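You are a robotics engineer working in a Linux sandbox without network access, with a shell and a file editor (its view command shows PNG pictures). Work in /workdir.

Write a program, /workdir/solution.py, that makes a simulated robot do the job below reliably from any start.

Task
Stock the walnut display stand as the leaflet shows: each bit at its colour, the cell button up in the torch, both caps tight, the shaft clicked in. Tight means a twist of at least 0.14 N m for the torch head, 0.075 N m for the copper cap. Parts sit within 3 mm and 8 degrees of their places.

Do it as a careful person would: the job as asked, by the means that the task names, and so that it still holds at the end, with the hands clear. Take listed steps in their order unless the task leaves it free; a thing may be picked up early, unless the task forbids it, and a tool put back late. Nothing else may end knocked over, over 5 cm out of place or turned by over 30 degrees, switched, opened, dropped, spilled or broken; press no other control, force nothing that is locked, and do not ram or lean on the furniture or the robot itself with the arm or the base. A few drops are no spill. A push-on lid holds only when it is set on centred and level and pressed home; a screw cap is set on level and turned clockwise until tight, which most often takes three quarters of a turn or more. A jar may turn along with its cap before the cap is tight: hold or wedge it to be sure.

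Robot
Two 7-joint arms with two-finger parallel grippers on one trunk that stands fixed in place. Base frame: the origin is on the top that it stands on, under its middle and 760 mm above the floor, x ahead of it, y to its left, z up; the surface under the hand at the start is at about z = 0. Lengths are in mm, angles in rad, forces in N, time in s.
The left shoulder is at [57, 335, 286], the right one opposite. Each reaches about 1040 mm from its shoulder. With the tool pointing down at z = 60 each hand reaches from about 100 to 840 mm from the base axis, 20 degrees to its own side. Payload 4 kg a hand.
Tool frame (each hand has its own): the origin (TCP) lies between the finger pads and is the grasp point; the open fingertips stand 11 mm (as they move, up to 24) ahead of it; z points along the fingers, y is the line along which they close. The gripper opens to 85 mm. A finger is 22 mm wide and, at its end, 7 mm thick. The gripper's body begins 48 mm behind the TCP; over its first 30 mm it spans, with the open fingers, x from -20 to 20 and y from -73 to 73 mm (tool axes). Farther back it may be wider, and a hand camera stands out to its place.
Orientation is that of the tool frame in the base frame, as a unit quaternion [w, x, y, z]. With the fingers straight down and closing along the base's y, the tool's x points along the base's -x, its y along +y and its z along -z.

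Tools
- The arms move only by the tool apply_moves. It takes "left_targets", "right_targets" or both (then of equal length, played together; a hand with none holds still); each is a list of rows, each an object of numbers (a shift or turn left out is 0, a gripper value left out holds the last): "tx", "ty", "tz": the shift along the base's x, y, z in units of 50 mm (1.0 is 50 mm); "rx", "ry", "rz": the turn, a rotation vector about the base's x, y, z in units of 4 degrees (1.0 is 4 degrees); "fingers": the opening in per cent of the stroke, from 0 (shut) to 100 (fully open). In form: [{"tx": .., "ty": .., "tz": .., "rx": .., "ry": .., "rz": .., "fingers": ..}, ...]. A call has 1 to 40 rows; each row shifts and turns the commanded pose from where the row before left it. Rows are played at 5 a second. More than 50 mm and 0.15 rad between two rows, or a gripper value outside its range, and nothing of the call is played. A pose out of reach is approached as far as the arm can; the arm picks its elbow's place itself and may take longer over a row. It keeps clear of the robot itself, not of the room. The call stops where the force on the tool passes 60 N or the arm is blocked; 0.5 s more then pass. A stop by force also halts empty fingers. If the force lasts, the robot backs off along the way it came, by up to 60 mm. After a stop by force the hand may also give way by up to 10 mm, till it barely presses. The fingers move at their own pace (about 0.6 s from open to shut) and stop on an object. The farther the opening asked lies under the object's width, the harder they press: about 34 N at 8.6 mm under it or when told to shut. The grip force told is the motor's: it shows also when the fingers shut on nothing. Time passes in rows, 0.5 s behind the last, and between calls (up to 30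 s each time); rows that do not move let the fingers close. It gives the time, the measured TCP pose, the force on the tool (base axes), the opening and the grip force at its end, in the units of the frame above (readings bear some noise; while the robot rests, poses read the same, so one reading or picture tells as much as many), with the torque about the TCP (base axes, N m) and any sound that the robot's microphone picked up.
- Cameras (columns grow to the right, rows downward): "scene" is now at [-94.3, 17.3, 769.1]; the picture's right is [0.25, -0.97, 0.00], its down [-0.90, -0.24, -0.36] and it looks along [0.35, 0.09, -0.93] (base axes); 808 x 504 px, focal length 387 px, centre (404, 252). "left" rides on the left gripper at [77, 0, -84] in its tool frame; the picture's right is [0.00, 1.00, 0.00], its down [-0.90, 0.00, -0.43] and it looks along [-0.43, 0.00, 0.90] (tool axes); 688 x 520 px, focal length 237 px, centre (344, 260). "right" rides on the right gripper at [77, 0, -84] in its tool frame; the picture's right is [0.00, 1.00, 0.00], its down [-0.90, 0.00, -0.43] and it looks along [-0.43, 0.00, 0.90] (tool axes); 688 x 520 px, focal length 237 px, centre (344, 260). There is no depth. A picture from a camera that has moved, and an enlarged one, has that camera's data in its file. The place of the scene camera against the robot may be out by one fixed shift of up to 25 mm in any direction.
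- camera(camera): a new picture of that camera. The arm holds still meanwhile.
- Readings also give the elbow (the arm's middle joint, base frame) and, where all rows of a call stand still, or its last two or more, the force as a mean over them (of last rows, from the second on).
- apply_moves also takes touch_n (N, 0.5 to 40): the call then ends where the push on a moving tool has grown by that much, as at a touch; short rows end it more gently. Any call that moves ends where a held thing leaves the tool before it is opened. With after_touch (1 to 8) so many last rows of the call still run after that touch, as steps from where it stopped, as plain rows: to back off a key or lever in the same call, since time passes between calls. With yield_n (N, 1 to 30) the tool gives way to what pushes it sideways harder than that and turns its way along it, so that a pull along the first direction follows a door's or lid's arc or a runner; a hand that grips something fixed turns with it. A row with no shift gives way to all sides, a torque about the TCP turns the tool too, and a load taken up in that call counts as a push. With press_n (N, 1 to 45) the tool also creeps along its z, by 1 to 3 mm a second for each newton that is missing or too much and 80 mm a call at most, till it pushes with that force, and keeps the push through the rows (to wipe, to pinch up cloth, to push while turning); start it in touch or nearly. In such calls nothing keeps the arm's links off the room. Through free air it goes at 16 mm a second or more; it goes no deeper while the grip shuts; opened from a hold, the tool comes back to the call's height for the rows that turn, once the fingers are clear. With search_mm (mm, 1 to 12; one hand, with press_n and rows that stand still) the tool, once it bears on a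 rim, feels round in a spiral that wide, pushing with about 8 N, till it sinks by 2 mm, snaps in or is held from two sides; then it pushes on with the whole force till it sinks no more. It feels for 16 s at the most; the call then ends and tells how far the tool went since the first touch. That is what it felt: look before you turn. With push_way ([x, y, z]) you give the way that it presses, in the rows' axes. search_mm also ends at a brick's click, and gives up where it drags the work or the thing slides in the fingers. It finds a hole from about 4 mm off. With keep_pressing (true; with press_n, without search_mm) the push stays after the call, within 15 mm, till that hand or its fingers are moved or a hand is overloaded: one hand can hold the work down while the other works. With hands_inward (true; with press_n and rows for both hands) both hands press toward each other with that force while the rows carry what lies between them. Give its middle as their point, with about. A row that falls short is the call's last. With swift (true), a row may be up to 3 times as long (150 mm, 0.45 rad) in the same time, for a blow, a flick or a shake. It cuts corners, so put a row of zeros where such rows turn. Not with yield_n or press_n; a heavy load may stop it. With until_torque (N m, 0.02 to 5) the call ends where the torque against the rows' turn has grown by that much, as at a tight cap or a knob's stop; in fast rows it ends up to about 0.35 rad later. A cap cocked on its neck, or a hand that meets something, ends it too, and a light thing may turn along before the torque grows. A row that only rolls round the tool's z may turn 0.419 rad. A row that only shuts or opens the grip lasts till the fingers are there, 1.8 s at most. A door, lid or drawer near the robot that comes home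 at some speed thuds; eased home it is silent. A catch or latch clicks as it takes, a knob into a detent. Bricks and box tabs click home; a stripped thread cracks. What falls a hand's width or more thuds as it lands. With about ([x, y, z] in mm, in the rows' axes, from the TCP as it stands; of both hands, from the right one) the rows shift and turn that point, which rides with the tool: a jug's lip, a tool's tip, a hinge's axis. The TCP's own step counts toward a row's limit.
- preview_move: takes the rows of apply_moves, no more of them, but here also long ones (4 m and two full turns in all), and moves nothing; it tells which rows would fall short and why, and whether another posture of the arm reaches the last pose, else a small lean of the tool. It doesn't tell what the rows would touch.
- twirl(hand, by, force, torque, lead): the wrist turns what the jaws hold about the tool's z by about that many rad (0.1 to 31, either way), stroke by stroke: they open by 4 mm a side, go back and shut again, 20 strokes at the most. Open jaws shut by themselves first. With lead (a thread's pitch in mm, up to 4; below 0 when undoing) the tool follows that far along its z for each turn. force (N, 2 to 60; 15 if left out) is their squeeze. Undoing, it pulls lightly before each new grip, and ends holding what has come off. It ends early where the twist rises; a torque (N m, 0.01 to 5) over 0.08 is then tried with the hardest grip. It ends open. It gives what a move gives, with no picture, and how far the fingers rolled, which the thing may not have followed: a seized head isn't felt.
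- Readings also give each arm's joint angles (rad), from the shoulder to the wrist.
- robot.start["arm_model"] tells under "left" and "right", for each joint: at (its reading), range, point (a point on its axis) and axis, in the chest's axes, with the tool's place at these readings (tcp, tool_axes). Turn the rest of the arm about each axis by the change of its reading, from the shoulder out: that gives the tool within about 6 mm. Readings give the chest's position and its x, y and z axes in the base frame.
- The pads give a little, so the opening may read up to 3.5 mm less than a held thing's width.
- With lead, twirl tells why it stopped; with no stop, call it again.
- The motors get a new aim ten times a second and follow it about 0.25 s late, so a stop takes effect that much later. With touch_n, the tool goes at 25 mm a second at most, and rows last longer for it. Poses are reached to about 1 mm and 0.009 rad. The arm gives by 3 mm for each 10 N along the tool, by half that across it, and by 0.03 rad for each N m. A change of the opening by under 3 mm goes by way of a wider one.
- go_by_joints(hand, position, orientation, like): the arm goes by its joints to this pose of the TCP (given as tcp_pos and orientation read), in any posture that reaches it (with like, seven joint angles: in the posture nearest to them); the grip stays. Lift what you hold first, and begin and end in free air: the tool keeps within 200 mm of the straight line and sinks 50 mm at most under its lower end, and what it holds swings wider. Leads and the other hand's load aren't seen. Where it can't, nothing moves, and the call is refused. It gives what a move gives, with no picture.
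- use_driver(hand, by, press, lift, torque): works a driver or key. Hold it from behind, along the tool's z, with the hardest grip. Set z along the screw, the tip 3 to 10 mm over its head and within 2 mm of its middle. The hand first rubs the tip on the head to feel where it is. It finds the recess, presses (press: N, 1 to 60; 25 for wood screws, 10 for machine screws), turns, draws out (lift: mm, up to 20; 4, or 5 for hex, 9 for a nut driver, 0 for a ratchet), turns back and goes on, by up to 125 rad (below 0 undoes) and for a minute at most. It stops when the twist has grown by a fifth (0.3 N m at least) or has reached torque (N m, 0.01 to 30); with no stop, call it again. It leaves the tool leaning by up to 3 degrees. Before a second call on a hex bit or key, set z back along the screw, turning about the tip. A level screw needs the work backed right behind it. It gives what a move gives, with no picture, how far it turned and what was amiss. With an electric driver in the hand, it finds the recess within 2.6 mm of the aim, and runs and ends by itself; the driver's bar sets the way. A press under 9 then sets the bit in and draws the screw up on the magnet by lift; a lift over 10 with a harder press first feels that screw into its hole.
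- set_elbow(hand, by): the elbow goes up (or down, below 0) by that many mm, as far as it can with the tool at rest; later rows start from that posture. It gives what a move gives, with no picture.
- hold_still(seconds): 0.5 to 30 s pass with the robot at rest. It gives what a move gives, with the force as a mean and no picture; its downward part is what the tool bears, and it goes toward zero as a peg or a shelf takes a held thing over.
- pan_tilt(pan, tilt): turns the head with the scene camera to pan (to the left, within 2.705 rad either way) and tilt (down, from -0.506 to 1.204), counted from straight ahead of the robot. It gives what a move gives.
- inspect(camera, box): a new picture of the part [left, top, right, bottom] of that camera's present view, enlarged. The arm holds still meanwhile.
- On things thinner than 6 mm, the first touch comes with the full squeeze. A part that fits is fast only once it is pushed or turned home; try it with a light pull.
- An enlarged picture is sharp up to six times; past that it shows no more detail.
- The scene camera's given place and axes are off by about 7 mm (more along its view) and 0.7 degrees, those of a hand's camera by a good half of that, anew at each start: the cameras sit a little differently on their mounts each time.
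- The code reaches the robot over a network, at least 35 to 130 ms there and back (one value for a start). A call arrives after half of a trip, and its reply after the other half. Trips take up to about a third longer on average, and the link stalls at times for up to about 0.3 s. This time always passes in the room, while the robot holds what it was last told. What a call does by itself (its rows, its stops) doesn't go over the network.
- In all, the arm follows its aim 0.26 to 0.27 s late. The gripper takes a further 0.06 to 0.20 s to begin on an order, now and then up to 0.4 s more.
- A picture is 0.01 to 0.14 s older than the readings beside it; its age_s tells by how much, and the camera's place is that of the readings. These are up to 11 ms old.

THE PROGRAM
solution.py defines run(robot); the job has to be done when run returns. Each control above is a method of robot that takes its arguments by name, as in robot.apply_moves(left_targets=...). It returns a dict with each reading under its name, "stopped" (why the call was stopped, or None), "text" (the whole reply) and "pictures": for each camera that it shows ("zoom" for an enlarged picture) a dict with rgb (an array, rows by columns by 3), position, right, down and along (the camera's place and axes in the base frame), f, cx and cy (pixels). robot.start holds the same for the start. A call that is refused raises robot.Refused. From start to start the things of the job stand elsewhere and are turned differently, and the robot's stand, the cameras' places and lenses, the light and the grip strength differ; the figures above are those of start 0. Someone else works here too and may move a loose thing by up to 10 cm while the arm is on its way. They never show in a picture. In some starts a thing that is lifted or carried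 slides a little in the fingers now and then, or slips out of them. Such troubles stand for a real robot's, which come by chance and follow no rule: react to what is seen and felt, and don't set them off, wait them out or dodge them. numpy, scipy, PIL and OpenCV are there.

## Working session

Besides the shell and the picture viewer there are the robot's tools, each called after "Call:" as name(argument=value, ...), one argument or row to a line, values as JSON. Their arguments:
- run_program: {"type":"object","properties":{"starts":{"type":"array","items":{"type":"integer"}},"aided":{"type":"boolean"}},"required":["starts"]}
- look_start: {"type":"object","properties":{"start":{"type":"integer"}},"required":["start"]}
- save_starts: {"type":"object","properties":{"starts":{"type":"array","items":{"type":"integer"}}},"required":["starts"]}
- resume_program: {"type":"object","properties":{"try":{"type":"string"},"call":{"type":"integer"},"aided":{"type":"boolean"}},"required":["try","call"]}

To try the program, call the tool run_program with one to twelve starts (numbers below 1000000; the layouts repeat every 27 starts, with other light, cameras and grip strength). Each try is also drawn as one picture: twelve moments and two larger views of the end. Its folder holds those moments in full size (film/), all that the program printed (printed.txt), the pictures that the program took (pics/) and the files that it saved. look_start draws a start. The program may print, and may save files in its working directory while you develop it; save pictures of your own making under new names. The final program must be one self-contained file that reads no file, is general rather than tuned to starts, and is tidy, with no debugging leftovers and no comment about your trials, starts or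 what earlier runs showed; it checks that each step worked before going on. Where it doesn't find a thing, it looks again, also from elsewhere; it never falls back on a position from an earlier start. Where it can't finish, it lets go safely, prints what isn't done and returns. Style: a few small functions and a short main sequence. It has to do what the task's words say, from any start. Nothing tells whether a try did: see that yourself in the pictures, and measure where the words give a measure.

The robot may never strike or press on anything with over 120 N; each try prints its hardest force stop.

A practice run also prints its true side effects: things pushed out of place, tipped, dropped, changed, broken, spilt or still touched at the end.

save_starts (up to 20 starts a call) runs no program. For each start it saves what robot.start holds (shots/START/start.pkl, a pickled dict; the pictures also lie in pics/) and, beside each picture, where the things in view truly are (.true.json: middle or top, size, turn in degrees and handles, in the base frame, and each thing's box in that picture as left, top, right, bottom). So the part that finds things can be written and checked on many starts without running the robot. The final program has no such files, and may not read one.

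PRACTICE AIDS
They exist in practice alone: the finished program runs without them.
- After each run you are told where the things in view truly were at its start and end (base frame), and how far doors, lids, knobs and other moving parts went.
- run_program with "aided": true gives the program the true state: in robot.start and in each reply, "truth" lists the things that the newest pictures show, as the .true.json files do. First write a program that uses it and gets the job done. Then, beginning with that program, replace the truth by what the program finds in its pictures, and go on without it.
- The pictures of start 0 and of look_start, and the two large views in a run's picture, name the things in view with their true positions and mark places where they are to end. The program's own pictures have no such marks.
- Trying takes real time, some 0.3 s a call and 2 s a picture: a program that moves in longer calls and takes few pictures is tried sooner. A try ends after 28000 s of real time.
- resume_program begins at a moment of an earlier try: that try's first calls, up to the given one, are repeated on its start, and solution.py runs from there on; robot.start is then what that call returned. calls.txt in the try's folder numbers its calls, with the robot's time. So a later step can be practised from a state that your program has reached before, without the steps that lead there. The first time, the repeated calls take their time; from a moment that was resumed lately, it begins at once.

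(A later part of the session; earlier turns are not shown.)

```bash
cd /workdir/dev; cat lg; for s in 129 156; do echo == $s; grep -n "" ../runs/025_start$s/log.txt | tail -32 | cut -c1-230; done
```

```text
#!/bin/bash
# lg run from to
awk -v a=${2:-0} -v b=${3:-9999} '{n=substr($0,2,4)+0} substr($0,1,1)!="[" || (n>=a && n<=b)' /workdir/runs/$1/log.txt | grep -v '^ \|^Traceback\|^$' | sed -E 's/ [0-9.]+s$//; s/stopped in row/@/; s/ \((left|right) hand\)//; s/ apply / /; s/ +/ /g; s/, /,/g' | cut -c1-${W:-250}
== 129
94:[ 87  303.4] examine copper capsule 0.68 sup 0.55 views 5 (128.0,-266.3,9.5 z>-170 t89.9 r-90) 5.2s
95:[ 87  303.4] settle copper capsule None (128.0,-266.3,8.5 z>-170 t90.0 r-90) 0.0s
96:[ 88  316.5]    r apply 19  [291.5, -521.3, 328.8] F [0.1, -0.4, 0.4] o 85.2 j7 1.2 
97:[ 89  322.6]    l apply 27  [126.5, -290.0, 169.8] F [-0.5, 0.1, 0.1] o 0.1 j7 -1.6 left hand out of reach, approached as far as the arm can: row 26 (row 26: the arm would meet the other arm; short by 4.0 mm and 0.017 rad)
98:[ 90  323.4]    l apply 3  [126.9, -290.7, 170.9] F [-0.5, 0.1, -0.6] o 0.1 j7 -1.6 left hand out of reach, approached as far as the arm can: row 1 (row 1: the arm would meet the other arm; short by 31.0 mm and 0.0 rad)
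99:[ 90  323.4] REFUSED go_by_joints it found no way there; nothing moved
100:[ 91  324.5]    l apply 23  [126.9, -290.6, 170.9] F [-0.1, 0.4, -0.5] o 0.1 j7 -1.6 left hand out of reach, approached as far as the arm can: row 1 (row 1: the arm would meet the other arm; short by 6.0 mm and 0.0 rad)
101:[ 92  325.9]    l go_by 0  [127.5, -290.6, 170.7] F [0.3, -0.7, 0.3] o 0.1 j7 -1.8 
102:[ 93  326.8]    l apply 4  [127.3, -290.9, 172.5] F [0.5, -0.2, 0.1] o 0.1 j7 -1.8 left hand out of reach, approached as far as the arm can: row 1 (row 1: the arm would meet the other arm; short by 5.0 mm and 0.0 rad)
103:[ 93  326.8] PRINT the left hand cannot get there
104:[ 93  326.8] Traceback (most recent call last):
105:  File "<string>", line 4, in experiment
106:  File "solution.py", line 1836, in shove
107:    travel(bench, hand, hover_over(start, 0), 0)
108:    ~~~~~~^^^^^^^^^^^^^^^^^^^^^^^^^^^^^^^^^^^^^^
109:  File "solution.py", line 1259, in travel
110:    raise Mishap(f"the {hand.side} hand cannot get there")
111:<run_path>.Mishap: the left hand cannot get there
112:
113:During handling of the above exception, another exception occurred:
114:
115:Traceback (most recent call last):
116:  File "solution.py", line 2196, in run
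117:    if 'exp' in _CFG: exec(open('/workdir/dev/' + _CFG['exp']).read(), globals()); experiment(bench)
118:                                                                                   ~~~~~~~~~~^^^^^^^
119:  File "<string>", line 5, in experiment
120:  File "solution.py", line 2179, in print
121:    if 'drop' in _CFG and 'slipped' in a[0]: return
122:                          ^^^^^^^^^^^^^^^^^
123:TypeError: argument of type 'Mishap' is not iterable
124:
125:[ 93  326.8] real 685 cpu 106
== 156
92:[ 85  292.8]    r apply 7  [339.6, -189.9, 388.9] F [0.9, 0.4, 0.5] o 85.4 j7 2.6 
93:[ 86  295.1]    l apply 7  [339.1, 190.3, 390.6] F [0.7, -0.3, -0.2] o 85.3 j7 2.6 
94:[ 86  295.1] examine copper capsule 0.58 sup 0.46 views 4 (128.5,-266.6,8.6 z>-170 t89.9 r-87) 4.5s
95:[ 86  295.1] settle copper capsule None (128.5,-266.6,8.5 z>-170 t90.0 r-90) 0.0s
96:[ 87  307.3]    r apply 19  [290.7, -520.4, 329.6] F [0.1, 0.1, -0.3] o 85.4 j7 1.2 
97:[ 88  313.6]    l apply 27  [129.6, -293.5, 128.3] F [-0.3, -0.2, 0.8] o 0.0 j7 -1.6 
98:[ 89  318.2]    l apply 20 {'touch_n': 4} [129.1, -293.1, 28.3] F [-1.1, 1.0, 0.7] o 0.0 j7 -1.5 
99:[ 90  321.2]    l apply 12 {'touch_n': 10} [101.2, -243.0, 28.6] F [0.2, 0.3, 0.2] o 0.0 j7 -1.4 
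100:[ 91  323.2]    l apply 7  [101.3, -243.3, 126.7] F [-1.0, 0.3, -0.7] o 0.0 j7 -1.5 
101:[ 91  323.2] PRINT the copper capsule had to be pushed clear
102:[ 91  323.2] Traceback (most recent call last):
103:  File "<string>", line 4, in experiment
104:  File "solution.py", line 1840, in shove
105:    bench.lose(part, "had to be pushed clear")
106:    ~~~~~~~~~~^^^^^^^^^^^^^^^^^^^^^^^^^^^^^^^^
107:  File "solution.py", line 1540, in lose
108:    raise Mishap(f"the {thing.name} {news}")
109:<run_path>.Mishap: the copper capsule had to be pushed clear
110:
111:During handling of the above exception, another exception occurred:
112:
113:Traceback (most recent call last):
114:  File "solution.py", line 2196, in run
115:    if 'exp' in _CFG: exec(open('/workdir/dev/' + _CFG['exp']).read(), globals()); experiment(bench)
116:                                                                                   ~~~~~~~~~~^^^^^^^
117:  File "<string>", line 5, in experiment
118:  File "solution.py", line 2179, in print
119:    if 'drop' in _CFG and 'slipped' in a[0]: return
120:                          ^^^^^^^^^^^^^^^^^
121:TypeError: argument of type 'Mishap' is not iterable
122:
123:[ 91  323.2] real 671 cpu 110
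```

```bash
cd /workdir/dev; for s in 98 110 112 117; do echo == $s; grep -E "FORCED|PRINT|examine|settle|plan_move|refit_loose|insert|real" ../runs/025_start$s/log.txt | sed -n '/plan_move bit rail/,$p' | cut -c1-220; done
```

```text
== 98
[ 57  174.3] plan_move bit rail left cost 15.4 pick(164.0,271.0,54.3 z>89 t138.0 r180) put(201.0,58.4,61.3 z>95 t138.0 r180) span 20.0 to stand drop 0 0.5s
[ 64  186.1] FORCED DROP
[ 66  189.7] PRINT bit rail: the bit rail slipped out of the fingers
[ 86  249.8] examine bit rail 0.51 sup 0.60 views 2 (166.9,302.4,19.0 y-90.1 t1.9) 3.9s
[ 86  249.8] examine bit rail 0.51 sup 0.59 views 2 (166.8,302.4,19.0 y-90.1 t2.1) 3.9s
[ 86  249.8] settle bit rail None (167.1,302.4,19.0 y-90.1 t0.0) 0.0s
[ 89  266.2] refit_loose bit rail 0.61 (167.8,302.5,19.0 y-90.1 t0.0) 2.8s
[ 89  266.2] settle bit rail None (167.8,302.5,19.0 y-90.1 t0.0) 0.0s
[ 92  273.9] plan_move bit rail right cost 13.1 pick(167.7,256.8,55.2 z>90 t165.0 r-180) put(199.7,75.3,62.2 z>95 t165.0 r180) span 20.0 to stand drop 0 0.5s
[ 95  279.3] refit_loose bit rail 0.61 (167.6,302.1,19.0 y-90.1 t0.0) 2.0s
[107  298.2] insert bit rail True off [ 0.13 -0.93  0.51] depth 6 0.2s
[113  309.3] refit_loose bit rail 0.69 (196.2,120.5,26.0 y-84.9 t0.0) 2.5s
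[113  309.3] settle bit rail stand (196.0,120.9,26.0 y-85.4 t0.0) 0.0s
[115  314.2] real 670 cpu 103
== 110
[ 60  165.7] plan_move bit rail right cost 6.8 pick(210.1,274.9,53.2 y-89.9 t180.0) put(155.7,68.3,60.2 y-50.9 t180.0) span 20.0 to stand drop 0 0.5s
[ 67  177.4] FORCED DROP
[ 69  181.1] PRINT bit rail: the bit rail slipped out of the fingers
[ 91  244.2] examine bit rail 0.54 sup 0.56 views 2 (182.9,188.6,1.3 y-46.4 t0.4) 3.5s
[ 91  244.2] examine bit rail 0.51 sup 0.47 views 3 (183.1,188.2,-0.6 y-46.2 t1.1) 5.3s
[ 91  244.2] settle bit rail None (182.9,188.6,0.0 y-46.4 t0.0) 0.0s
[ 94  262.4] refit_loose bit rail 0.49 (182.5,188.4,0.0 y-46.4 t0.0) 2.8s
[ 94  262.4] settle bit rail None (182.5,188.4,0.0 y-46.4 t0.0) 0.0s
[ 96  262.4] plan_move bit rail left cost 8.5 pick(162.1,209.9,36.5 z>134 t152.0 r-0) put(137.0,91.1,62.5 z>129 t152.0 r0) span 20.0 to stand drop 0 0.5s
[ 99  271.0] refit_loose bit rail 0.55 (182.5,187.9,0.0 y-46.3 t0.0) 2.3s
[117  298.9] insert bit rail True off [-1.1   0.97  0.27] depth 6 0.8s
[122  305.1] refit_loose bit rail 0.65 (155.7,69.2,26.0 y-51.1 t0.0) 2.3s
[122  305.1] settle bit rail stand (155.9,68.5,26.0 y-50.7 t0.0) 0.0s
[124  310.0] real 719 cpu 116
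== 112
[ 60  179.1] plan_move bit rail right cost 4.5 pick(186.0,164.1,53.2 y-84.3 t180.0) put(218.3,-27.8,60.2 y-85.8 t180.0) span 20.0 to stand drop 0 0.3s
[ 67  189.7] FORCED DROP
[ 69  192.9] PRINT bit rail: the bit rail slipped out of the fingers
[ 90  262.7] examine bit rail 0.50 sup 0.55 views 3 (194.0,120.9,18.4 y-85.0 t1.5) 5.1s
[ 90  262.7] settle bit rail None (194.2,120.9,19.0 y-85.0 t0.0) 0.0s
[ 93  279.5] refit_loose bit rail 0.58 (194.2,120.8,19.0 y-85.0 t0.0) 3.0s
[ 93  279.5] settle bit rail None (194.2,120.8,19.0 y-85.0 t0.0) 0.0s
[ 95  279.5] plan_move bit rail left cost 4.1 pick(194.7,115.1,55.2 z>95 t165.0 r-0) put(218.9,-33.4,62.2 z>94 t165.0 r0) span 20.0 to stand drop 0 0.2s
[100  291.1] refit_loose bit rail 0.65 (194.2,120.3,19.0 y-85.0 t0.0) 2.2s
[110  312.3] insert bit rail True off [ 0.37  0.24 -0.14] depth 6 0.0s
[116  324.1] refit_loose bit rail 0.62 (218.5,-27.8,26.0 y-85.9 t0.0) 2.6s
[116  324.1] settle bit rail stand (218.2,-27.5,26.0 y-85.7 t0.0) 0.0s
[119  334.3] real 731 cpu 119
== 117
[ 56  147.1] plan_move bit rail right cost 5.3 pick(210.4,224.9,53.2 y-90.0 t180.0) put(195.2,29.7,60.2 y-62.9 t180.0) span 20.0 to stand drop 0 0.4s
[ 63  159.4] FORCED DROP
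[ 65  162.7] PRINT bit rail: the bit rail slipped out of the fingers
[ 88  227.5] examine bit rail 0.41 sup 0.46 views 2 (198.1,93.2,49.4 y109.5 t178.2) 3.4s
[ 88  227.5] examine bit rail 0.47 sup 0.57 views 3 (199.8,86.4,31.8 y-70.6 t1.1) 4.9s
[ 88  227.5] settle bit rail None (199.9,86.5,32.0 y-70.6 t0.0) 0.0s
[ 91  244.6] refit_loose bit rail 0.56 (200.0,86.0,32.0 y-70.6 t0.0) 2.9s
[ 91  244.6] settle bit rail None (200.0,86.0,32.0 y-70.6 t0.0) 0.0s
[ 93  244.6] plan_move bit rail left cost 3.2 pick(201.9,80.6,68.2 z>109 t165.0 r-0) put(198.0,24.9,62.2 z>117 t165.0 r0) span 20.0 to stand drop 0 0.1s
[ 96  252.8] refit_loose bit rail 0.71 (199.5,86.2,32.0 y-70.6 t0.0) 2.2s
[105  269.0] insert bit rail True off [0.26 0.42 1.98] depth 6 0.0s
[110  273.4] refit_loose bit rail 0.60 (195.4,29.7,26.0 y-62.8 t0.0) 2.5s
[110  273.4] settle bit rail stand (194.9,30.1,26.0 y-62.8 t0.0) 0.0s
[112  278.2] real 664 cpu 100
```

```bash
cd /workdir/dev; cat src/c_motion.py
```

```text
# ---------------------------------------------------------------- moving a hand

SLIDE = 33  # how far a load may slide down between the pads on its way


def path(start, end, step=40, whole_turns=0):
    """Poses from start to end, a row apart: a straight line, a swing of the tool's z and a roll."""
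    axis = np.cross(start[:3, 2], end[:3, 2])
    swing = unit(axis) * np.arctan2(norm(axis), start[:3, 2] @ end[:3, 2])
    roll = turn_of(inv(rigid(turn=swing) @ start) @ end)[2] + 2 * np.pi * whole_turns
    shift = (end - start)[:3, 3]
    count = int(np.ceil(max(norm(shift) / step, np.hypot(norm(swing), roll) / 0.145) - 0.01))
    poses = []
    for share in np.arange(1, count + 1) / max(count, 1):
        poses.append(rigid(turn=swing * share) @ start @ rigid(turn=(0, 0, roll * share)))
        poses[-1][:3, 3] = start[:3, 3] + shift * share
    return poses


def rows_through(poses):
    keys = "tx", "ty", "tz", "rx", "ry", "rz"
    return [dict(zip(keys, map(float, [*(b - a)[:3, 3] / 50, *turn_of(b @ inv(a)) / (4 * DEG)])))
            for a, b in zip(poses, poses[1:])]


class Hand:
    """One arm with its gripper and camera.

    pose is where the tool is. aim is where its rows count from: the robot does not tell it, and
    the tool scatters round it, the more so after long rows, so it is averaged over the moves since a stop.
    """

    def __init__(self, robot, side):
        self.robot, self.side, self.sign = robot, side, 1 if side == "left" else -1
        self.lens = Lens(side + " camera", local=LENS)
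        self.parking = pose(290, 520 * self.sign, 330, 150 * self.sign) @ DOWN
        self.reply, self.load, self.span, self.parked = robot.start, None, 0, False
        self.pose, self.aim, self.moves, self.heard = self.measured, self.measured, 0, ""
        self.lens.compare(reported_pose(robot.start["pictures"][side]), self.measured)

    def reading(self, name):
        return self.reply[f"{self.side}_{name}"]

    @property
    def measured(self):
        w, *xyz = self.reading("orientation")
        return rigid(self.reading("tcp_pos"), Rotation.from_quat([*xyz, w]).as_rotvec())

    @property
    def opening(self):
        return self.reading("opening")

    def call(self, control, stride=20, **arguments):
        """Uses a control that ends with a step of about that stride; tells why it stopped, if it did."""
        try:
            self.reply = getattr(self.robot, control)(**arguments)
        except self.robot.Refused as refusal:
            self.aim, self.moves = self.pose, 1
            return str(refusal)
        before, self.pose = self.pose, self.measured
        self.heard += self.reply.get("heard") or ""
        if self.reply["stopped"] or not self.is_at(self.aim):
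            self.aim, self.moves = self.pose, 1
        elif norm((self.pose - before)[:3, 3]) > 2:
            weight = 1 / (1 + (stride / 20) ** 2)
            self.moves = min(self.moves + weight, 8)
            self.aim = blend(self.aim, self.pose, weight / self.moves)
        self.check_load()
        return self.reply["stopped"]

    def rows(self, rows, **guard):
        stride = 50 * norm([rows[-1].get(key, 0) for key in ("tx", "ty", "tz")])
        return self.call("apply_moves", stride, **{self.side + "_targets": rows}, **guard)

    def play(self, poses, opening=None, **guard):
        """Goes through poses; tells why it stopped, if it did."""
        for first in range(0, len(poses), 40):
            stretch = poses[first:first + 40]
            rows, self.aim = rows_through([self.aim, *stretch]), stretch[-1]
            if opening is not None:
                rows[len(rows) // 2]["fingers"] = min(opening / 0.85, 100)
            reason = self.rows(rows, **guard)
            if reason or not self.is_at(stretch[-1]):
                return reason
        return None

    def move(self, target, step=40, **guard):
        return self.play(path(self.aim, target, step), **guard)

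    def grip(self, opening):
        self.rows([{"fingers": min(opening / 0.85, 100)}])

    def check_load(self):
        """Notes the loss of what the hand should hold."""
        if self.load and self.opening < self.span / 2:
            part, self.load = self.load, None
            part.last, part.parent, part.local = part.middle, None, None
            raise Mishap(f"the {part.name} slipped out of the fingers")

    def is_at(self, target):
        off = inv(target) @ self.measured
        return norm(off[:3, 3]) < 6 and norm(turn_of(off)) < 0.04

    def preview(self, poses):
        return self.robot.preview_move(**{self.side + "_targets": rows_through([self.aim, *poses])})["text"]

    def can_reach(self, target):
        """Whether the robot knows a posture that takes the tool there, clear of its own body."""
        poses = path(self.aim, raised(target, 120), whole_turns=self.way_round(target))[::-4][::-1]
        text = self.preview([*poses, target])
        return "fall short" not in text or "another" in text

    def by_joints(self, target):
        """Goes to a pose in free air and takes the usual posture there."""
        *xyz, w = Rotation.from_matrix(target[:3, :3]).as_quat()
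        self.aim, self.moves = target, 8
        self.call("go_by_joints", hand=self.side, position=target[:3, 3].tolist(),
                  orientation=[float(value) for value in (w, *xyz)],
                  like=unwound(posture(self.sign, target)).tolist())

    def is_contorted(self):
        """Whether the elbow or the wrist has strayed from the usual posture."""
        off = np.abs(self.reading("joint angles") - unwound(posture(self.sign, self.measured)))
        return (norm(self.reading("elbow") - elbow_for(self.sign, self.measured)) > 160
                or np.any(off[:6] > [1.6, 0.7, 1.6, 0.7, 1.6, 0.7]))

    def way_round(self, target):
        """The whole turns to add to the shortest roll so that the wrist stays within its range."""
        wanted = self.sign * (posture(self.sign, target)[6] - self.reading("joint angles")[6])
        return round((wanted - turn_of(inv(self.pose) @ target)[2]) / (2 * np.pi))

    def picture(self, box):
        picture = self.robot.inspect(camera=self.side, box=[int(round(side)) for side in box])["pictures"]["zoom"]
        self.lens.compare(reported_pose(picture), self.measured)
        view = View(picture, self.lens, self.opening)
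        self.pose = view.tool
        return view

    def look(self, point, half_width):
        """An enlarged picture of what lies round a point."""
        camera = self.robot.start["pictures"][self.side]
        x, y, z = apply(inv(self.measured @ self.lens.pose), point)
        size = np.array(camera["rgb"].shape[1::-1])
        half = size / 2 * np.clip(2 * camera["f"] * half_width / z / size[0], 1 / 6, 0.99)
        centre = np.clip([camera["cx"] + camera["f"] * x / z, camera["cy"] + camera["f"] * y / z], half, size - half)
        return self.picture([*centre - half, *centre + half])


def route(hand, target, obstacles):
    """Poses along a low way over to a target that keeps the hand and its load clear of everything."""
    points = hand_points(round(hand.opening))[::3]
    if hand.load:
        slid = raised(hand.pose @ hand.load.local, 10 - SLIDE)
        points = np.vstack([points, apply(inv(hand.pose) @ slid, hand.load.corners)])
    heights = np.array([hand.aim[2, 3], target[2, 3]])
    start, end = raised(hand.aim, heights.min() - heights[0]), raised(target, heights.min() - heights[1])
    straight = [start, *path(start, end, 30 if hand.load else 38, hand.way_round(target))]
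    shares, sideways = np.linspace(0, 1, len(straight)), unit(np.cross((end - start)[:3, 3], [0, 0, 1]))
    ways = []
    for bulge in (0, -40, 40, -80, 80) if len(straight) > 4 else (0,):
        poses = [rigid(bulge * np.sin(np.pi * share) * sideways) @ where for share, where in zip(shares, straight)]
        rise = obstacles.headroom(np.vstack([apply(where, points) for where in poses]))
        rises = np.interp(shares, (0, 1), np.maximum(heights - heights.min(), rise))
        poses = [raised(where, by) for where, by in zip(poses, rises)]
        if not bulge or min(slack(hand.sign, where) for where in poses) > 0.15:
            gap = obstacles.clearance(np.vstack([apply(where, points) for where in poses]))
            ways.append((max(rise, 0) * bool(hand.load) + abs(bulge) / 3 - 10 * gap, poses))
    return min(ways, key=lambda way: way[0])[1]


def glide(hand, target, obstacles, opening=None):
    """Takes a hand up, over and down to a pose by rows; tells whether it got there."""
    corners = [hand.aim, *route(hand, target, obstacles), target]
    hand.play([where for start, end in zip(corners, corners[1:]) for where in path(start, end, 45)], opening)
    return hand.is_at(target)


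def travel(bench, hand, target, opening=None):
    """Takes a hand to a pose in free air, changing the arm's posture where it is in the way."""
    if hand.parked:
        hand.parked, hand.moves = False, 0.2
    obstacles = bench.obstacles()
    if hand.is_contorted():
        hand.move(raised(route(hand, target, obstacles)[0], 70))
        hand.by_joints(hand.aim)
    if glide(hand, target, obstacles, opening):
        return
    way = route(hand, target, obstacles)
    up, over = (raised(end, max(way[0][2, 3], way[-1][2, 3]) + 90 - end[2, 3]) for end in (hand.aim, target))
    hand.move(up)
    hand.by_joints(over)
    if not hand.is_at(over):
        glide(hand, raised(hand.parking, 70), obstacles)
        hand.by_joints(hand.aim)
    if not glide(hand, target, obstacles, opening):
        bench.failures.append((hand, target, 10))
        raise Mishap(f"the {hand.side} hand cannot get there")
```

```bash
cd /workdir/dev; sed -n 1,230p src/a_model.py
```

```text
"""Stocks the walnut display stand in the order that its leaflet shows.

Lengths are in mm. A pose is a 4 x 4 matrix, in the base frame unless said otherwise.
Things are found by fitting models of their edges to the hand cameras' pictures.
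"""
import contextlib
import functools
import itertools
from dataclasses import dataclass, field

import cv2
import numpy as np
from scipy.fft import fft2, ifft2
from scipy.linalg import null_space
from scipy.ndimage import gaussian_filter, grey_dilation, grey_opening
from scipy.optimize import least_squares, linear_sum_assignment
from scipy.spatial import ConvexHull
from scipy.spatial.transform import Rotation

DEG = np.pi / 180
GAP = 9                 # the fingers open this much wider than a part
inv = np.linalg.inv
norm = np.linalg.norm


class Mishap(Exception):
    """A step did not work out."""


# ---------------------------------------------------------------- geometry

def rigid(shift=(0, 0, 0), turn=(0, 0, 0)):
    """The pose with this origin and this rotation vector."""
    matrix = np.eye(4)
    matrix[:3, :3] = cv2.Rodrigues(np.array(turn, float))[0]
    matrix[:3, 3] = shift
    return matrix


def pose(x=0, y=0, z=0, yaw=0, pitch=0):
    """The pose at x, y, z, turned about z and then about its own y by so many degrees."""
    return rigid((x, y, z), (0, 0, yaw * DEG)) @ rigid(turn=(0, pitch * DEG, 0))


def turn_of(matrix):
    return Rotation.from_matrix(matrix[:3, :3]).as_rotvec()


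def apply(matrix, points):
    return np.asarray(points, float) @ matrix[:3, :3].T + matrix[:3, 3]


def raised(matrix, by):
    return pose(z=by) @ matrix


def blend(start, end, share):
    """The pose that lies a share of the way from one pose to another."""
    between = rigid(turn=share * turn_of(end @ inv(start))) @ start
    between[:3, 3] = start[:3, 3] + share * (end - start)[:3, 3]
    return between


def unit(vectors):
    return vectors / np.maximum(norm(vectors, axis=-1, keepdims=True), 1e-9)


def ring(radius, corners=24):
    angles = np.arange(corners) * 2 * np.pi / corners
    return radius * np.c_[np.cos(angles), np.sin(angles)]


def hexagon(flats):
    return ring(flats / np.sqrt(3), 6)


def oblong(length, width):
    return np.array([[1, -1], [1, 1], [-1, 1], [-1, -1]]) * [length / 2, width / 2]


def level(outline, z, x=0, y=0):
    return np.c_[outline + [x, y], np.full(len(outline), z)]


def prism(outline, low, high, top=None):
    """Corners of the convex solid from an outline up to the same or another one."""
    return np.vstack([level(outline, low), level(outline if top is None else top, high)])


# ---------------------------------------------------------------- the things of the job

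@dataclass(eq=False)
class Thing:
    """A rigid body; it rides on its parent, or on the table if it has none."""
    name: str
    solids: list = field(default_factory=list)   # convex pieces
    lines: list = field(default_factory=list)    # closed lines on its upper side, or under its foot
    holes: list = field(default_factory=list)    # the same, and darker inside than outside
    parent: object = None
    local: np.ndarray = None                     # pose on the parent; None while unknown

    @property
    def pose(self):
        return self.local if self.parent is None else self.parent.pose @ self.local

    def put(self, parent, where):
        self.parent, self.local = parent, where if parent is None else inv(parent.pose) @ where


@dataclass(eq=False)
class Part(Thing):
    """A thing to be stocked. Its axis is z, and its foot is at its origin."""
    tray: Thing = None
    nest: tuple = ()          # its place in the tray
    holder: Thing = None
    seat: tuple = ()          # its place on the holder
    depth: float = 0          # how far it is put into the holder
    drop: float = 0           # how much farther it slides in when let go
    faces: int = 24           # ways round in which it can be gripped
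    turns: int = 24           # ways round in which it may sit
    holds: tuple = ()         # heights over its origin where the fingertips may end, best first
    offsets: tuple = (0,)     # places along its x where it may be gripped
    colour: tuple = None      # of its first solid: hue and leeway in degrees, least saturation
    clicks: bool = False      # whether it is pressed home till it clicks
    torque: float = 0         # with which it is screwed tight
    last: np.ndarray = None   # where its middle was when it got lost

    @property
    def corners(self):
        return np.vstack(self.solids)

    @property
    def size(self):
        return np.ptp(self.corners, axis=0)

    @property
    def centre(self):
        return np.array([0, 0, self.corners[:, 2].max() / 2])

    @property
    def middle(self):
        return apply(self.pose, self.centre)

    @property
    def heights(self):
        return apply(self.pose, self.corners)[:, 2]

    def places(self, things):
        """Its seat and its nest, as far as they are on these things: on what, and in which pose on it."""
        return [(on, pose(*at)) for on, at in ((self.holder, self.seat), (self.tray, self.nest)) if on in things]

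    def lookalike(self, flip, roll):
        """A turn about its middle, end for end and then round its length, by so many degrees."""
        length = np.eye(3)[self.size.argmax() if self.faces == 2 else 2]
        return rigid(self.centre) @ pose(pitch=flip) @ rigid(turn=length * roll * DEG) @ rigid(-self.centre)

    def upset(self, up):
        """By how many quarter turns it is tipped over when a direction of its own is up."""
        return round(abs(up[2] - pose(*self.seat)[2, 2]))


@dataclass(eq=False)
class Lens(Thing):
    """A hand's camera, with its true pose in the tool frame.

    The pose that comes with a picture is steady but biased; the tool's reading is true but noisy.
    """
    gains: np.ndarray = 1.0                      # what makes white look white
    biases: list = field(default_factory=list)
    unbias: np.ndarray = None

    def compare(self, reported, tool):
        eye = tool @ LENS
        self.biases.append([*(reported - eye)[:3, 3], *turn_of(reported @ inv(eye))])
        self.unbias = rigid(*-np.mean(self.biases, axis=0).reshape(2, 3))

    def tool_at(self, reported):
        eye = self.unbias @ reported
        eye[:3, 3] = reported[:3, 3] + self.unbias[:3, 3]
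        return eye @ inv(LENS)


def board(name, length, width, height, holes):
    lines = [level(oblong(length, width), height)]
    return Thing(name, [prism(oblong(length, width), 0, height)], lines,
                 [level(outline, height - 0.4, x, y) for outline, x, y in holes])


def make_leaflet():
    """A sheet that leans back from its foot; steps stand in for its bulk."""
    edges = 150 * np.linspace(0, 1, 13) ** 1.3
    steps = [prism(oblong(425, 200 - y) + [0, 99 + y / 2], 0, 1.8 * back) for y, back in itertools.pairwise(edges)]
    sheet = apply(rigid(turn=(61 * DEG, 0, 0)), level(oblong(420, 304), 0, 0, 152))
    return Thing("leaflet", steps, holes=[sheet[::-1]])


BIT_NESTS = [(x, y) for y in (-22, 16) for x in (-42, 0, 42)]
NEEDLE = 110            # where the red end of the compass's needle points
RAIL_HOLES = [(21 * k - 52.5, 2.5) for k in range(6)]


def make_boards():
    stand = board("stand", 260, 116, 32, [
        (hexagon(25.6), -102, 28), (hexagon(22.6), -50, 28), (hexagon(18.6), 0, 28),
        (ring(6.15), 48, 28), (oblong(17.6, 7.5), 100, 28), (oblong(131.8, 21.8), -54, -27),
        (ring(23), 48, -27), (oblong(34.4, 5.7), 103, -27)])
    beige = board("beige tray", 144, 168, 19, [
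        (hexagon(25.4), -50, 56), (ring(9.8), -10, 58), (ring(6.2), 22, 42),
        (oblong(17.4, 7.4), 50, 62), (hexagon(18.3), 46, -4)])
    grey = board("grey tray", 144, 168, 19, [
        (hexagon(22.4), -32, 60), (ring(4.5), 30, 60),
        *[(ring(4.5), x, y) for x, y in BIT_NESTS]])
    return stand, beige, grey


def make_parts(stand, beige, grey):
    """The parts, in the leaflet's order."""
    barrel = Part("torch barrel", [prism(hexagon(24), 0, 63), prism(ring(11.4), 63, 71)],
                  holes=[level(ring(10), 71)],
                  tray=beige, nest=(-50, 56, 5), holder=stand, seat=(-102, 28, 10), depth=22,
                  faces=6, turns=6, holds=(33, 42), colour=(82, 26, 0.28))
    handle = Part("driver handle", [prism(hexagon(21), 0, 56), prism(ring(9.5), 56, 62, ring(7)),
                                    prism(ring(7), 62, 77)],
                  holes=[level(ring(3.9), 77)],
                  tray=grey, nest=(-32, 60, 5), holder=stand, seat=(-50, 28, 10), depth=22,
                  faces=6, turns=6, holds=(29, 25, 36), colour=(25, 15, 0.42))
    capsule = Part("copper capsule", [prism(hexagon(17), 3.2, 43.2), prism(hexagon(17), 0, 3.2),
                                      prism(ring(6.3), 44, 51)],
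                   holes=[level(ring(4.8), 51)],
                   tray=beige, nest=(46, -4, 5), holder=stand, seat=(0, 28, 10), depth=22,
```

```bash
cd /workdir/dev; sed -n 1,330p src/b_vision.py
```

```text
# ---------------------------------------------------------------- vision

def reported_pose(picture):
    axes = np.c_[picture["right"], picture["down"], picture["along"]]
    return rigid(picture["position"], Rotation.from_matrix(axes).as_rotvec())


class View:
    """A picture of a hand's camera."""

    def __init__(self, picture, lens, opening):
        self.focal, self.centre = picture["f"], np.array([picture["cx"], picture["cy"]]) - 0.5
        self.reported, self.lens, self.opening = reported_pose(picture), lens, round(opening)
        self.rgb = cv2.GaussianBlur(np.asarray(picture["rgb"], np.float32), (0, 0), 0.8)
        self.size = np.array(self.rgb.shape[1::-1])

    @property
    def tool(self):
        return self.lens.tool_at(self.reported)

    @property
    def eye(self):
        return self.tool @ self.lens.pose

    def project(self, points):
        seen = apply(inv(self.eye), points)
        return self.centre + self.focal * seen[..., :2] / np.maximum(seen[..., 2:], 10)

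    def shows(self, point, margin=0):
        return np.all(np.abs(self.project(point) - self.size / 2) < self.size / 2 - margin)

    def spots(self, z):
        """The points at height z that the pixels show."""
        slopes = (np.indices(self.size).T - self.centre) / self.focal
        rays = np.insert(slopes, 2, 1, axis=2) @ self.eye[:3, :3].T
        return self.eye[:3, 3] + rays * (z - self.eye[2, 3]) / rays[..., 2:]

    def sample(self, image, pixels):
        flat = pixels.reshape(len(pixels), -1, 2).astype(np.float32)
        values = cv2.remap(image, flat, None, cv2.INTER_LINEAR, borderMode=cv2.BORDER_REPLICATE)
        return values.reshape(pixels.shape[:-1] + image.shape[2:])

    def mask(self, solids, grow=0):
        """The pixels that convex solids cover."""
        mask = np.zeros(self.rgb.shape[:2], np.uint8)
        for solid in solids:
            depths = apply(inv(self.eye), solid)[:, 2] - 15
            near, far = np.nonzero((depths[:, None] <= 0) & (depths > 0))
            cuts = solid[near] + (solid[far] - solid[near]) * (depths[near] / (depths[near] - depths[far]))[:, None]
            if depths.max() > 0:
                pixels = self.project(np.vstack([solid[depths > 0], cuts]))
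                cv2.fillConvexPoly(mask, cv2.convexHull(np.round(pixels * 4).astype(np.int32)), 1, shift=2)
        widen = cv2.dilate if grow > 0 else cv2.erode
        return widen(mask, np.ones((2 * abs(grow) + 1,) * 2, np.uint8)) > 0

    def covers(self, mask, pixels):
        """Which pixels lie under the mask or outside the picture."""
        inside = np.clip(pixels, 4, self.size - 5)
        column, row = np.round(inside).astype(int).T
        return mask[row, column] | np.any(inside != pixels, axis=1)

    def robot(self):
        """The robot's own solids that may be in view."""
        return [apply(self.tool, corners.reshape(-1, 3)) for corners, _ in hand_solids(self.opening)[:10]] + TRUNK


def solids_of(things):
    return [apply(thing.pose, solid) for thing in things for solid in thing.solids]


def board_solids(things):
    return solids_of(thing for thing in things if thing.lines and not isinstance(thing, Part))


def sides_of(loops):
    """The straight pieces of closed lines, as pairs of ends."""
    return np.vstack([np.empty((0, 2, 3)), *(np.stack([loop, np.roll(loop, -1, 0)], 1) for loop in loops)])


def dotted(sides, step):
    """Points along straight pieces, and the pieces' directions."""
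    spans = sides[:, 1] - sides[:, 0]
    ends = np.cumsum(norm(spans, axis=1))
    marks = np.arange(step / 2, ends.max(initial=0), step)
    side = np.searchsorted(ends, marks)
    directions = unit(spans[side])
    return sides[side, 1] - (ends[side] - marks)[:, None] * directions, directions


def prism_edges(solid, eye):
    """The edges of a prism that face an eye; of a round one's sides, only the two outermost."""
    low, high = np.split(solid, 2)
    axis = high.mean(0) - low.mean(0)
    front = np.sum(np.cross(np.roll(low, -1, 0) - low, high - low) * (eye - low), axis=1) > 0
    upright = front | np.roll(front, 1) if len(low) <= 6 else front != np.roll(front, 1)
    return np.vstack([sides_of([low])[front | (axis @ (eye - low[0]) < 0)],
                      sides_of([high])[front | (axis @ (eye - high[0]) > 0)], np.stack([low, high], 1)[upright]])


def faces_eye(loop, eye):
    """Whether an eye looks at a closed line from its own side, and not just along it."""
    height = eye[2] - loop[:, 2].max() if loop[:, 2].any() else -eye[2]
    return height > 0.22 * norm(eye - loop.mean(0))


def behind(view, board, points):
    """Which points the face of the stand, a tray or the leaflet hides."""
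    face = apply(board.pose, (board.lines + board.holes)[0])
    normal = np.cross(face[1] - face[0], face[2] - face[1])
    beyond = ((points - face[0]) @ normal) * ((view.eye[:3, 3] - face[0]) @ normal) < 0
    return beyond & view.covers(view.mask([face]), view.project(points)) if beyond.any() else beyond


def may_hide(part, thing, eye):
    """Whether a part may be in front of a thing."""
    if not isinstance(thing, Part):
        return True
    if part.parent is thing:
        return part.heights.max() > thing.heights.max()
    return part is not thing.parent and norm(part.middle - eye) < norm(thing.middle - eye)


def visible_edges(view, thing, others):
    """Points on the thing's edges that the view shows: own place, direction, and whether a hole's."""
    where, eye, is_part = thing.pose, view.eye[:3, 3], isinstance(thing, Part)
    own_eye, step = apply(inv(where), eye), 1.2 if is_part else 2.5
    groups = [(*dotted(sides_of([loop for loop in loops if faces_eye(loop, own_eye)]), step), is_hole)
              for loops, is_hole in ((thing.lines, False), (thing.holes, True))]
    solids = sorted(thing.solids, key=lambda solid: abs(solid[:, 2].mean() - own_eye[2])) if is_part else []
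    for k, solid in enumerate(solids):
        points, directions = dotted(prism_edges(solid, own_eye), step)
        front = view.mask([apply(where, nearer) for nearer in solids[:k]], -1)
        shown = ~view.covers(front, view.project(apply(where, points)))
        groups.append((points[shown], directions[shown], False))
    points, directions = (np.vstack([group[k] for group in groups]) for k in (0, 1))
    is_hole = np.repeat([group[2] for group in groups], [len(group[0]) for group in groups])
    placed = apply(where, points)
    nearer = [other for other in others if isinstance(other, Part) and may_hide(other, thing, eye)]
    hidden = view.covers(view.mask(view.robot() + solids_of(nearer), 4), view.project(placed))
    for other in others if is_part else ():
        if not isinstance(other, Part):
            hidden |= behind(view, other, placed)
        elif other is thing.parent:
            hidden |= placed[:, 2] < other.heights.max()
    return points[~hidden], directions[~hidden], is_hole[~hidden]


def edge_strength(inner, outer, brightness, is_hole):
    """How marked the steps between pairs of colours are; at a hole's rim, only steps out of the dark."""
    step = (outer - inner) / np.sqrt(brightness + 15)
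    grey = step.mean(2, keepdims=True)
    return np.where(is_hole[:, None], np.sqrt(3) * grey[..., 0], norm(grey + 2 * (step - grey), axis=2))


def bearings(view, thing, points, directions):
    """For points on edges: the picture's directions along and across, and its pixels per mm."""
    placed = apply(thing.pose, points)
    along = unit(view.project(apply(thing.pose, points + directions)) - view.project(placed))
    return along, np.c_[-along[:, 1], along[:, 0]], view.focal / apply(inv(view.eye), placed)[:, 2]


class Match:
    """The edges in a picture that lie within reach of a thing's own."""

    def __init__(self, view, thing, others, reach):
        self.view, self.thing = view, thing
        points, directions, is_hole = visible_edges(view, thing, others)
        self.count, self.points, self.clarity = len(points), points[:0], np.zeros(0)
        if self.count < 8:
            return
        pixels = view.project(apply(thing.pose, points))
        along, outward, scale = bearings(view, thing, points, directions)
        steps = np.arange(-int(2 * reach * np.median(scale)) - 3, int(2 * reach * np.median(scale)) + 4) / 2
        strip = sum(view.sample(view.rgb, (pixels + k * along)[:, None] + steps[:, None] * outward[:, None])
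                    for k in (-2, -1, 0, 1, 2)) / 5
        slope = edge_strength(strip[:, :-2], strip[:, 2:], strip.mean((1, 2), keepdims=True), is_hole)
        steps = steps[1:-1]
        peak = (slope * np.exp(-0.5 * (steps / scale[:, None] / reach) ** 2))[:, 1:-1].argmax(1) + 1
        before, top, after = (slope[np.arange(len(peak)), peak + k] for k in (-1, 0, 1))
        offset = steps[peak] + np.clip(0.25 * (before - after) / np.minimum(before - 2 * top + after, -1e-6), -0.5, 0.5)
        found = (top >= before) & (top >= after) & (top > 0.15)
        self.points, self.outward, self.scale = points[found], outward[found], scale[found]
        self.pixels = (pixels + offset[:, None] * outward)[found]
        self.clarity = top[found] / (top[found] + 0.6)

    def errors(self):
        """How far the model's edges are from the picture's."""
        if not len(self.points):
            return np.zeros(0)
        pixels = self.view.project(apply(self.thing.pose, self.points))
        return np.sum((pixels - self.pixels) * self.outward, axis=1) / self.scale


def adjust(pairs, unknowns, others, reaches, matches=None):
    """Moves things till their edges fall on those in the pictures.

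    pairs are (view, thing); unknowns are (thing, axes to move in, spread along and about each).
    Matches that are given serve for the first round.
    """
    starts = [thing.pose for thing, _, _ in unknowns]
    spreads = np.concatenate([spread for _, _, spread in unknowns]).astype(float)
    free, moves = spreads > 0, np.zeros(len(spreads))

    def move(values):
        moves[free] = values
        for (thing, axes, _), start, by in zip(unknowns, starts, moves.reshape(-1, 6)):
            thing.put(thing.parent, axes @ rigid(by[:3], by[3:] * DEG) @ inv(axes) @ start)

    def errors(values):
        move(values)
        off = np.concatenate([match.errors() * match.clarity for match in matches]) / (0.2 * reach)
        return np.r_[np.sign(off) * np.sqrt(np.log1p(off ** 2)), values / spreads[free]]

    for reach in reaches:
        matches = matches or [Match(view, thing, others, reach) for view, thing in pairs]
        move(least_squares(errors, moves[free], max_nfev=8).x)
        matches = None


def tally(views, things, others):
    """How many points on the things' visible edges the pictures bear out, and how many there are."""
    total = count = 0
    for view, thing in itertools.product(views, things):
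        match = Match(view, thing, others, 1.5)
        if len(match.points):
            total += np.sum(match.clarity / (1 + (match.errors() * match.scale / (1 + 0.3 * match.scale)) ** 4))
        count += match.count
    return total, count


def support(views, things, others):
    """The share of the things' visible edges that the pictures bear out, from 0 to 1."""
    total, count = tally(views, things, others)
    return total / (count + 10)


def hunt(views, thing, others, shifts, yaws=(0,)):
    """Gives a thing that one of the shifts and turns at which the pictures show most of its edges."""
    start, centre = thing.pose, rigid(apply(thing.pose, thing.solids[0].mean(0)))
    grain, fits = np.sort(norm(shifts - shifts[0], axis=1))[1], []
    for yaw in yaws:
        thing.put(thing.parent, centre @ pose(yaw=yaw) @ inv(centre) @ start)
        votes, count = -norm(shifts, axis=1) / 100, 10
        for view in views:
            points, directions, is_hole = visible_edges(view, thing, others)
            if len(points):
                _, outward, scale = bearings(view, thing, points, directions)
                pixels = view.project(apply(thing.pose, points)[:, None] + shifts)
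                across = (outward * np.maximum(0.6 * grain * scale, 1)[:, None])[:, None]
                inner, outer = view.sample(view.rgb, pixels - across), view.sample(view.rgb, pixels + across)
                strength = np.maximum(edge_strength(inner, outer, outer.mean(2, keepdims=True), is_hole), 0)
                votes, count = votes + np.sum(strength / (strength + 2), axis=0), count + len(points)
        fits.append((votes.max() / count, rigid(shifts[votes.argmax()]) @ thing.pose))
    thing.put(thing.parent, max(fits, key=lambda fit: fit[0])[1])


def slide(views, thing, others, reaches, spread=20, riders=(), lift=0):
    """Fits a thing that may have shifted and turned a little on the level, or seem lifted; gives its support."""
    centre = apply(thing.pose, thing.solids[0].mean(0))
    turning = spread * 50 / np.ptp(solids_of([thing])[0][:, :2], axis=0).max()
    adjust(list(itertools.product(views, [thing, *riders])),
           [(thing, rigid(centre), (spread, spread, lift, 0, 0, turning))], others, reaches)
    return support(views, [thing, *riders], others)


def refit(views, part, others, reach):
    """Fits a part that is within reach of where it is thought to be; gives its support."""
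    yaws = (0,) if part.parent else range(-9, 10, 3)
    hunt(views, part, others, level(np.mgrid[-9:10, -9:10].reshape(2, -1).T * reach / 9, 0), yaws)
    return slide(views, part, others, (1.2, 0.8), 2 if part.parent is None else 0.7)


def refit_loose(view, part, others):
    """The same for a loose part, which is also tried end for end and rolled over."""
    start, lowest, fits = part.pose, part.heights.min(), []
    rolls = (0, 90, 180, 270) if part.faces == 2 else (0, 30) if part.faces == 6 and abs(start[2, 2]) < 0.5 else (0,)
    for flip, roll in itertools.product((0, 180), rolls):
        part.local = start @ part.lookalike(flip, roll)
        part.local = raised(part.local, lowest - part.heights.min())
        score = refit([view], part, others, 7)
        total, count = tally([view], [part], others)
        doubt = 1.6 if fits and score < 0.45 else 1.07 if flip or roll > 30 else 1
        fits.append(((total - 0.15 * count) / doubt, score, part.local))
    _, score, part.local = max(fits, key=lambda fit: fit[0])
    return score


def fit_load(view, part, others):
    """Fits a held part that may have slid down, or swung a little, between the pads."""
    before, across = part.local, view.tool[:3, 1]
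    along = unit([0, 0, 1] - across[2] * across)
    axes = rigid(view.tool[:3, 3])
    axes[:3, :3] = np.c_[np.cross(across, along), across, along]
    gripped = part.heights.max() - apply(view.tool, hand_points(view.opening))[:, 2].min()

    def fit(spread):
        adjust([(view, part)], [(part, axes, (0.4, 0.2, spread, 0.2, 0.4, 0))], others, (1.2, 0.8))
        return support([view], [part], others)

    score = fit(0.2)
    steady, part.local = blend(before, part.local, 0.6), before
    hunt([view], part, others, np.outer(np.arange(4, -np.clip(gripped, 4, 45), -0.5), along))
    if fit(1) < score + 0.1:
        part.local = steady
    return support([view], [part], others)


def fit_roll(view, part, others):
    """The same, also for a hexagonal part that is held by its corners and so may have rolled."""
    before, fits = part.local, []
    by_corners = part.faces == part.turns == 6 and np.ptp(part.solids[0] @ before[1, :3]) > 1.03 * part.size[1]
    for roll in range(-30, 30, 5) if by_corners else (0,):
        part.local = before @ pose(yaw=roll)
        fits.append((fit_load(view, part, others) - 0.07 * bool(roll), part.local))
    part.local = max(fits, key=lambda fit: fit[0])[1]


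def fit_swing(view, part):
    """Finds how far a held part has swung between the pads, by where its colour ends at its lower end."""
    pivot = view.tool @ pose(z=fingertip(view.opening) - 9)
    points = apply(part.pose, visible_edges(view, part, [])[0])
    lowest = part.heights.min()
    points = points[points[:, 2] < lowest + 1.2]
    if len(points) < 4 or pivot[2, 3] - lowest < 25:
        return

    def tones(swing, heights):
        pixels = view.project(apply(swing, points[:, None] + np.outer(heights, [0, 0, 1])))
        return np.sqrt(view.sample(view.rgb, pixels) + 15)
```

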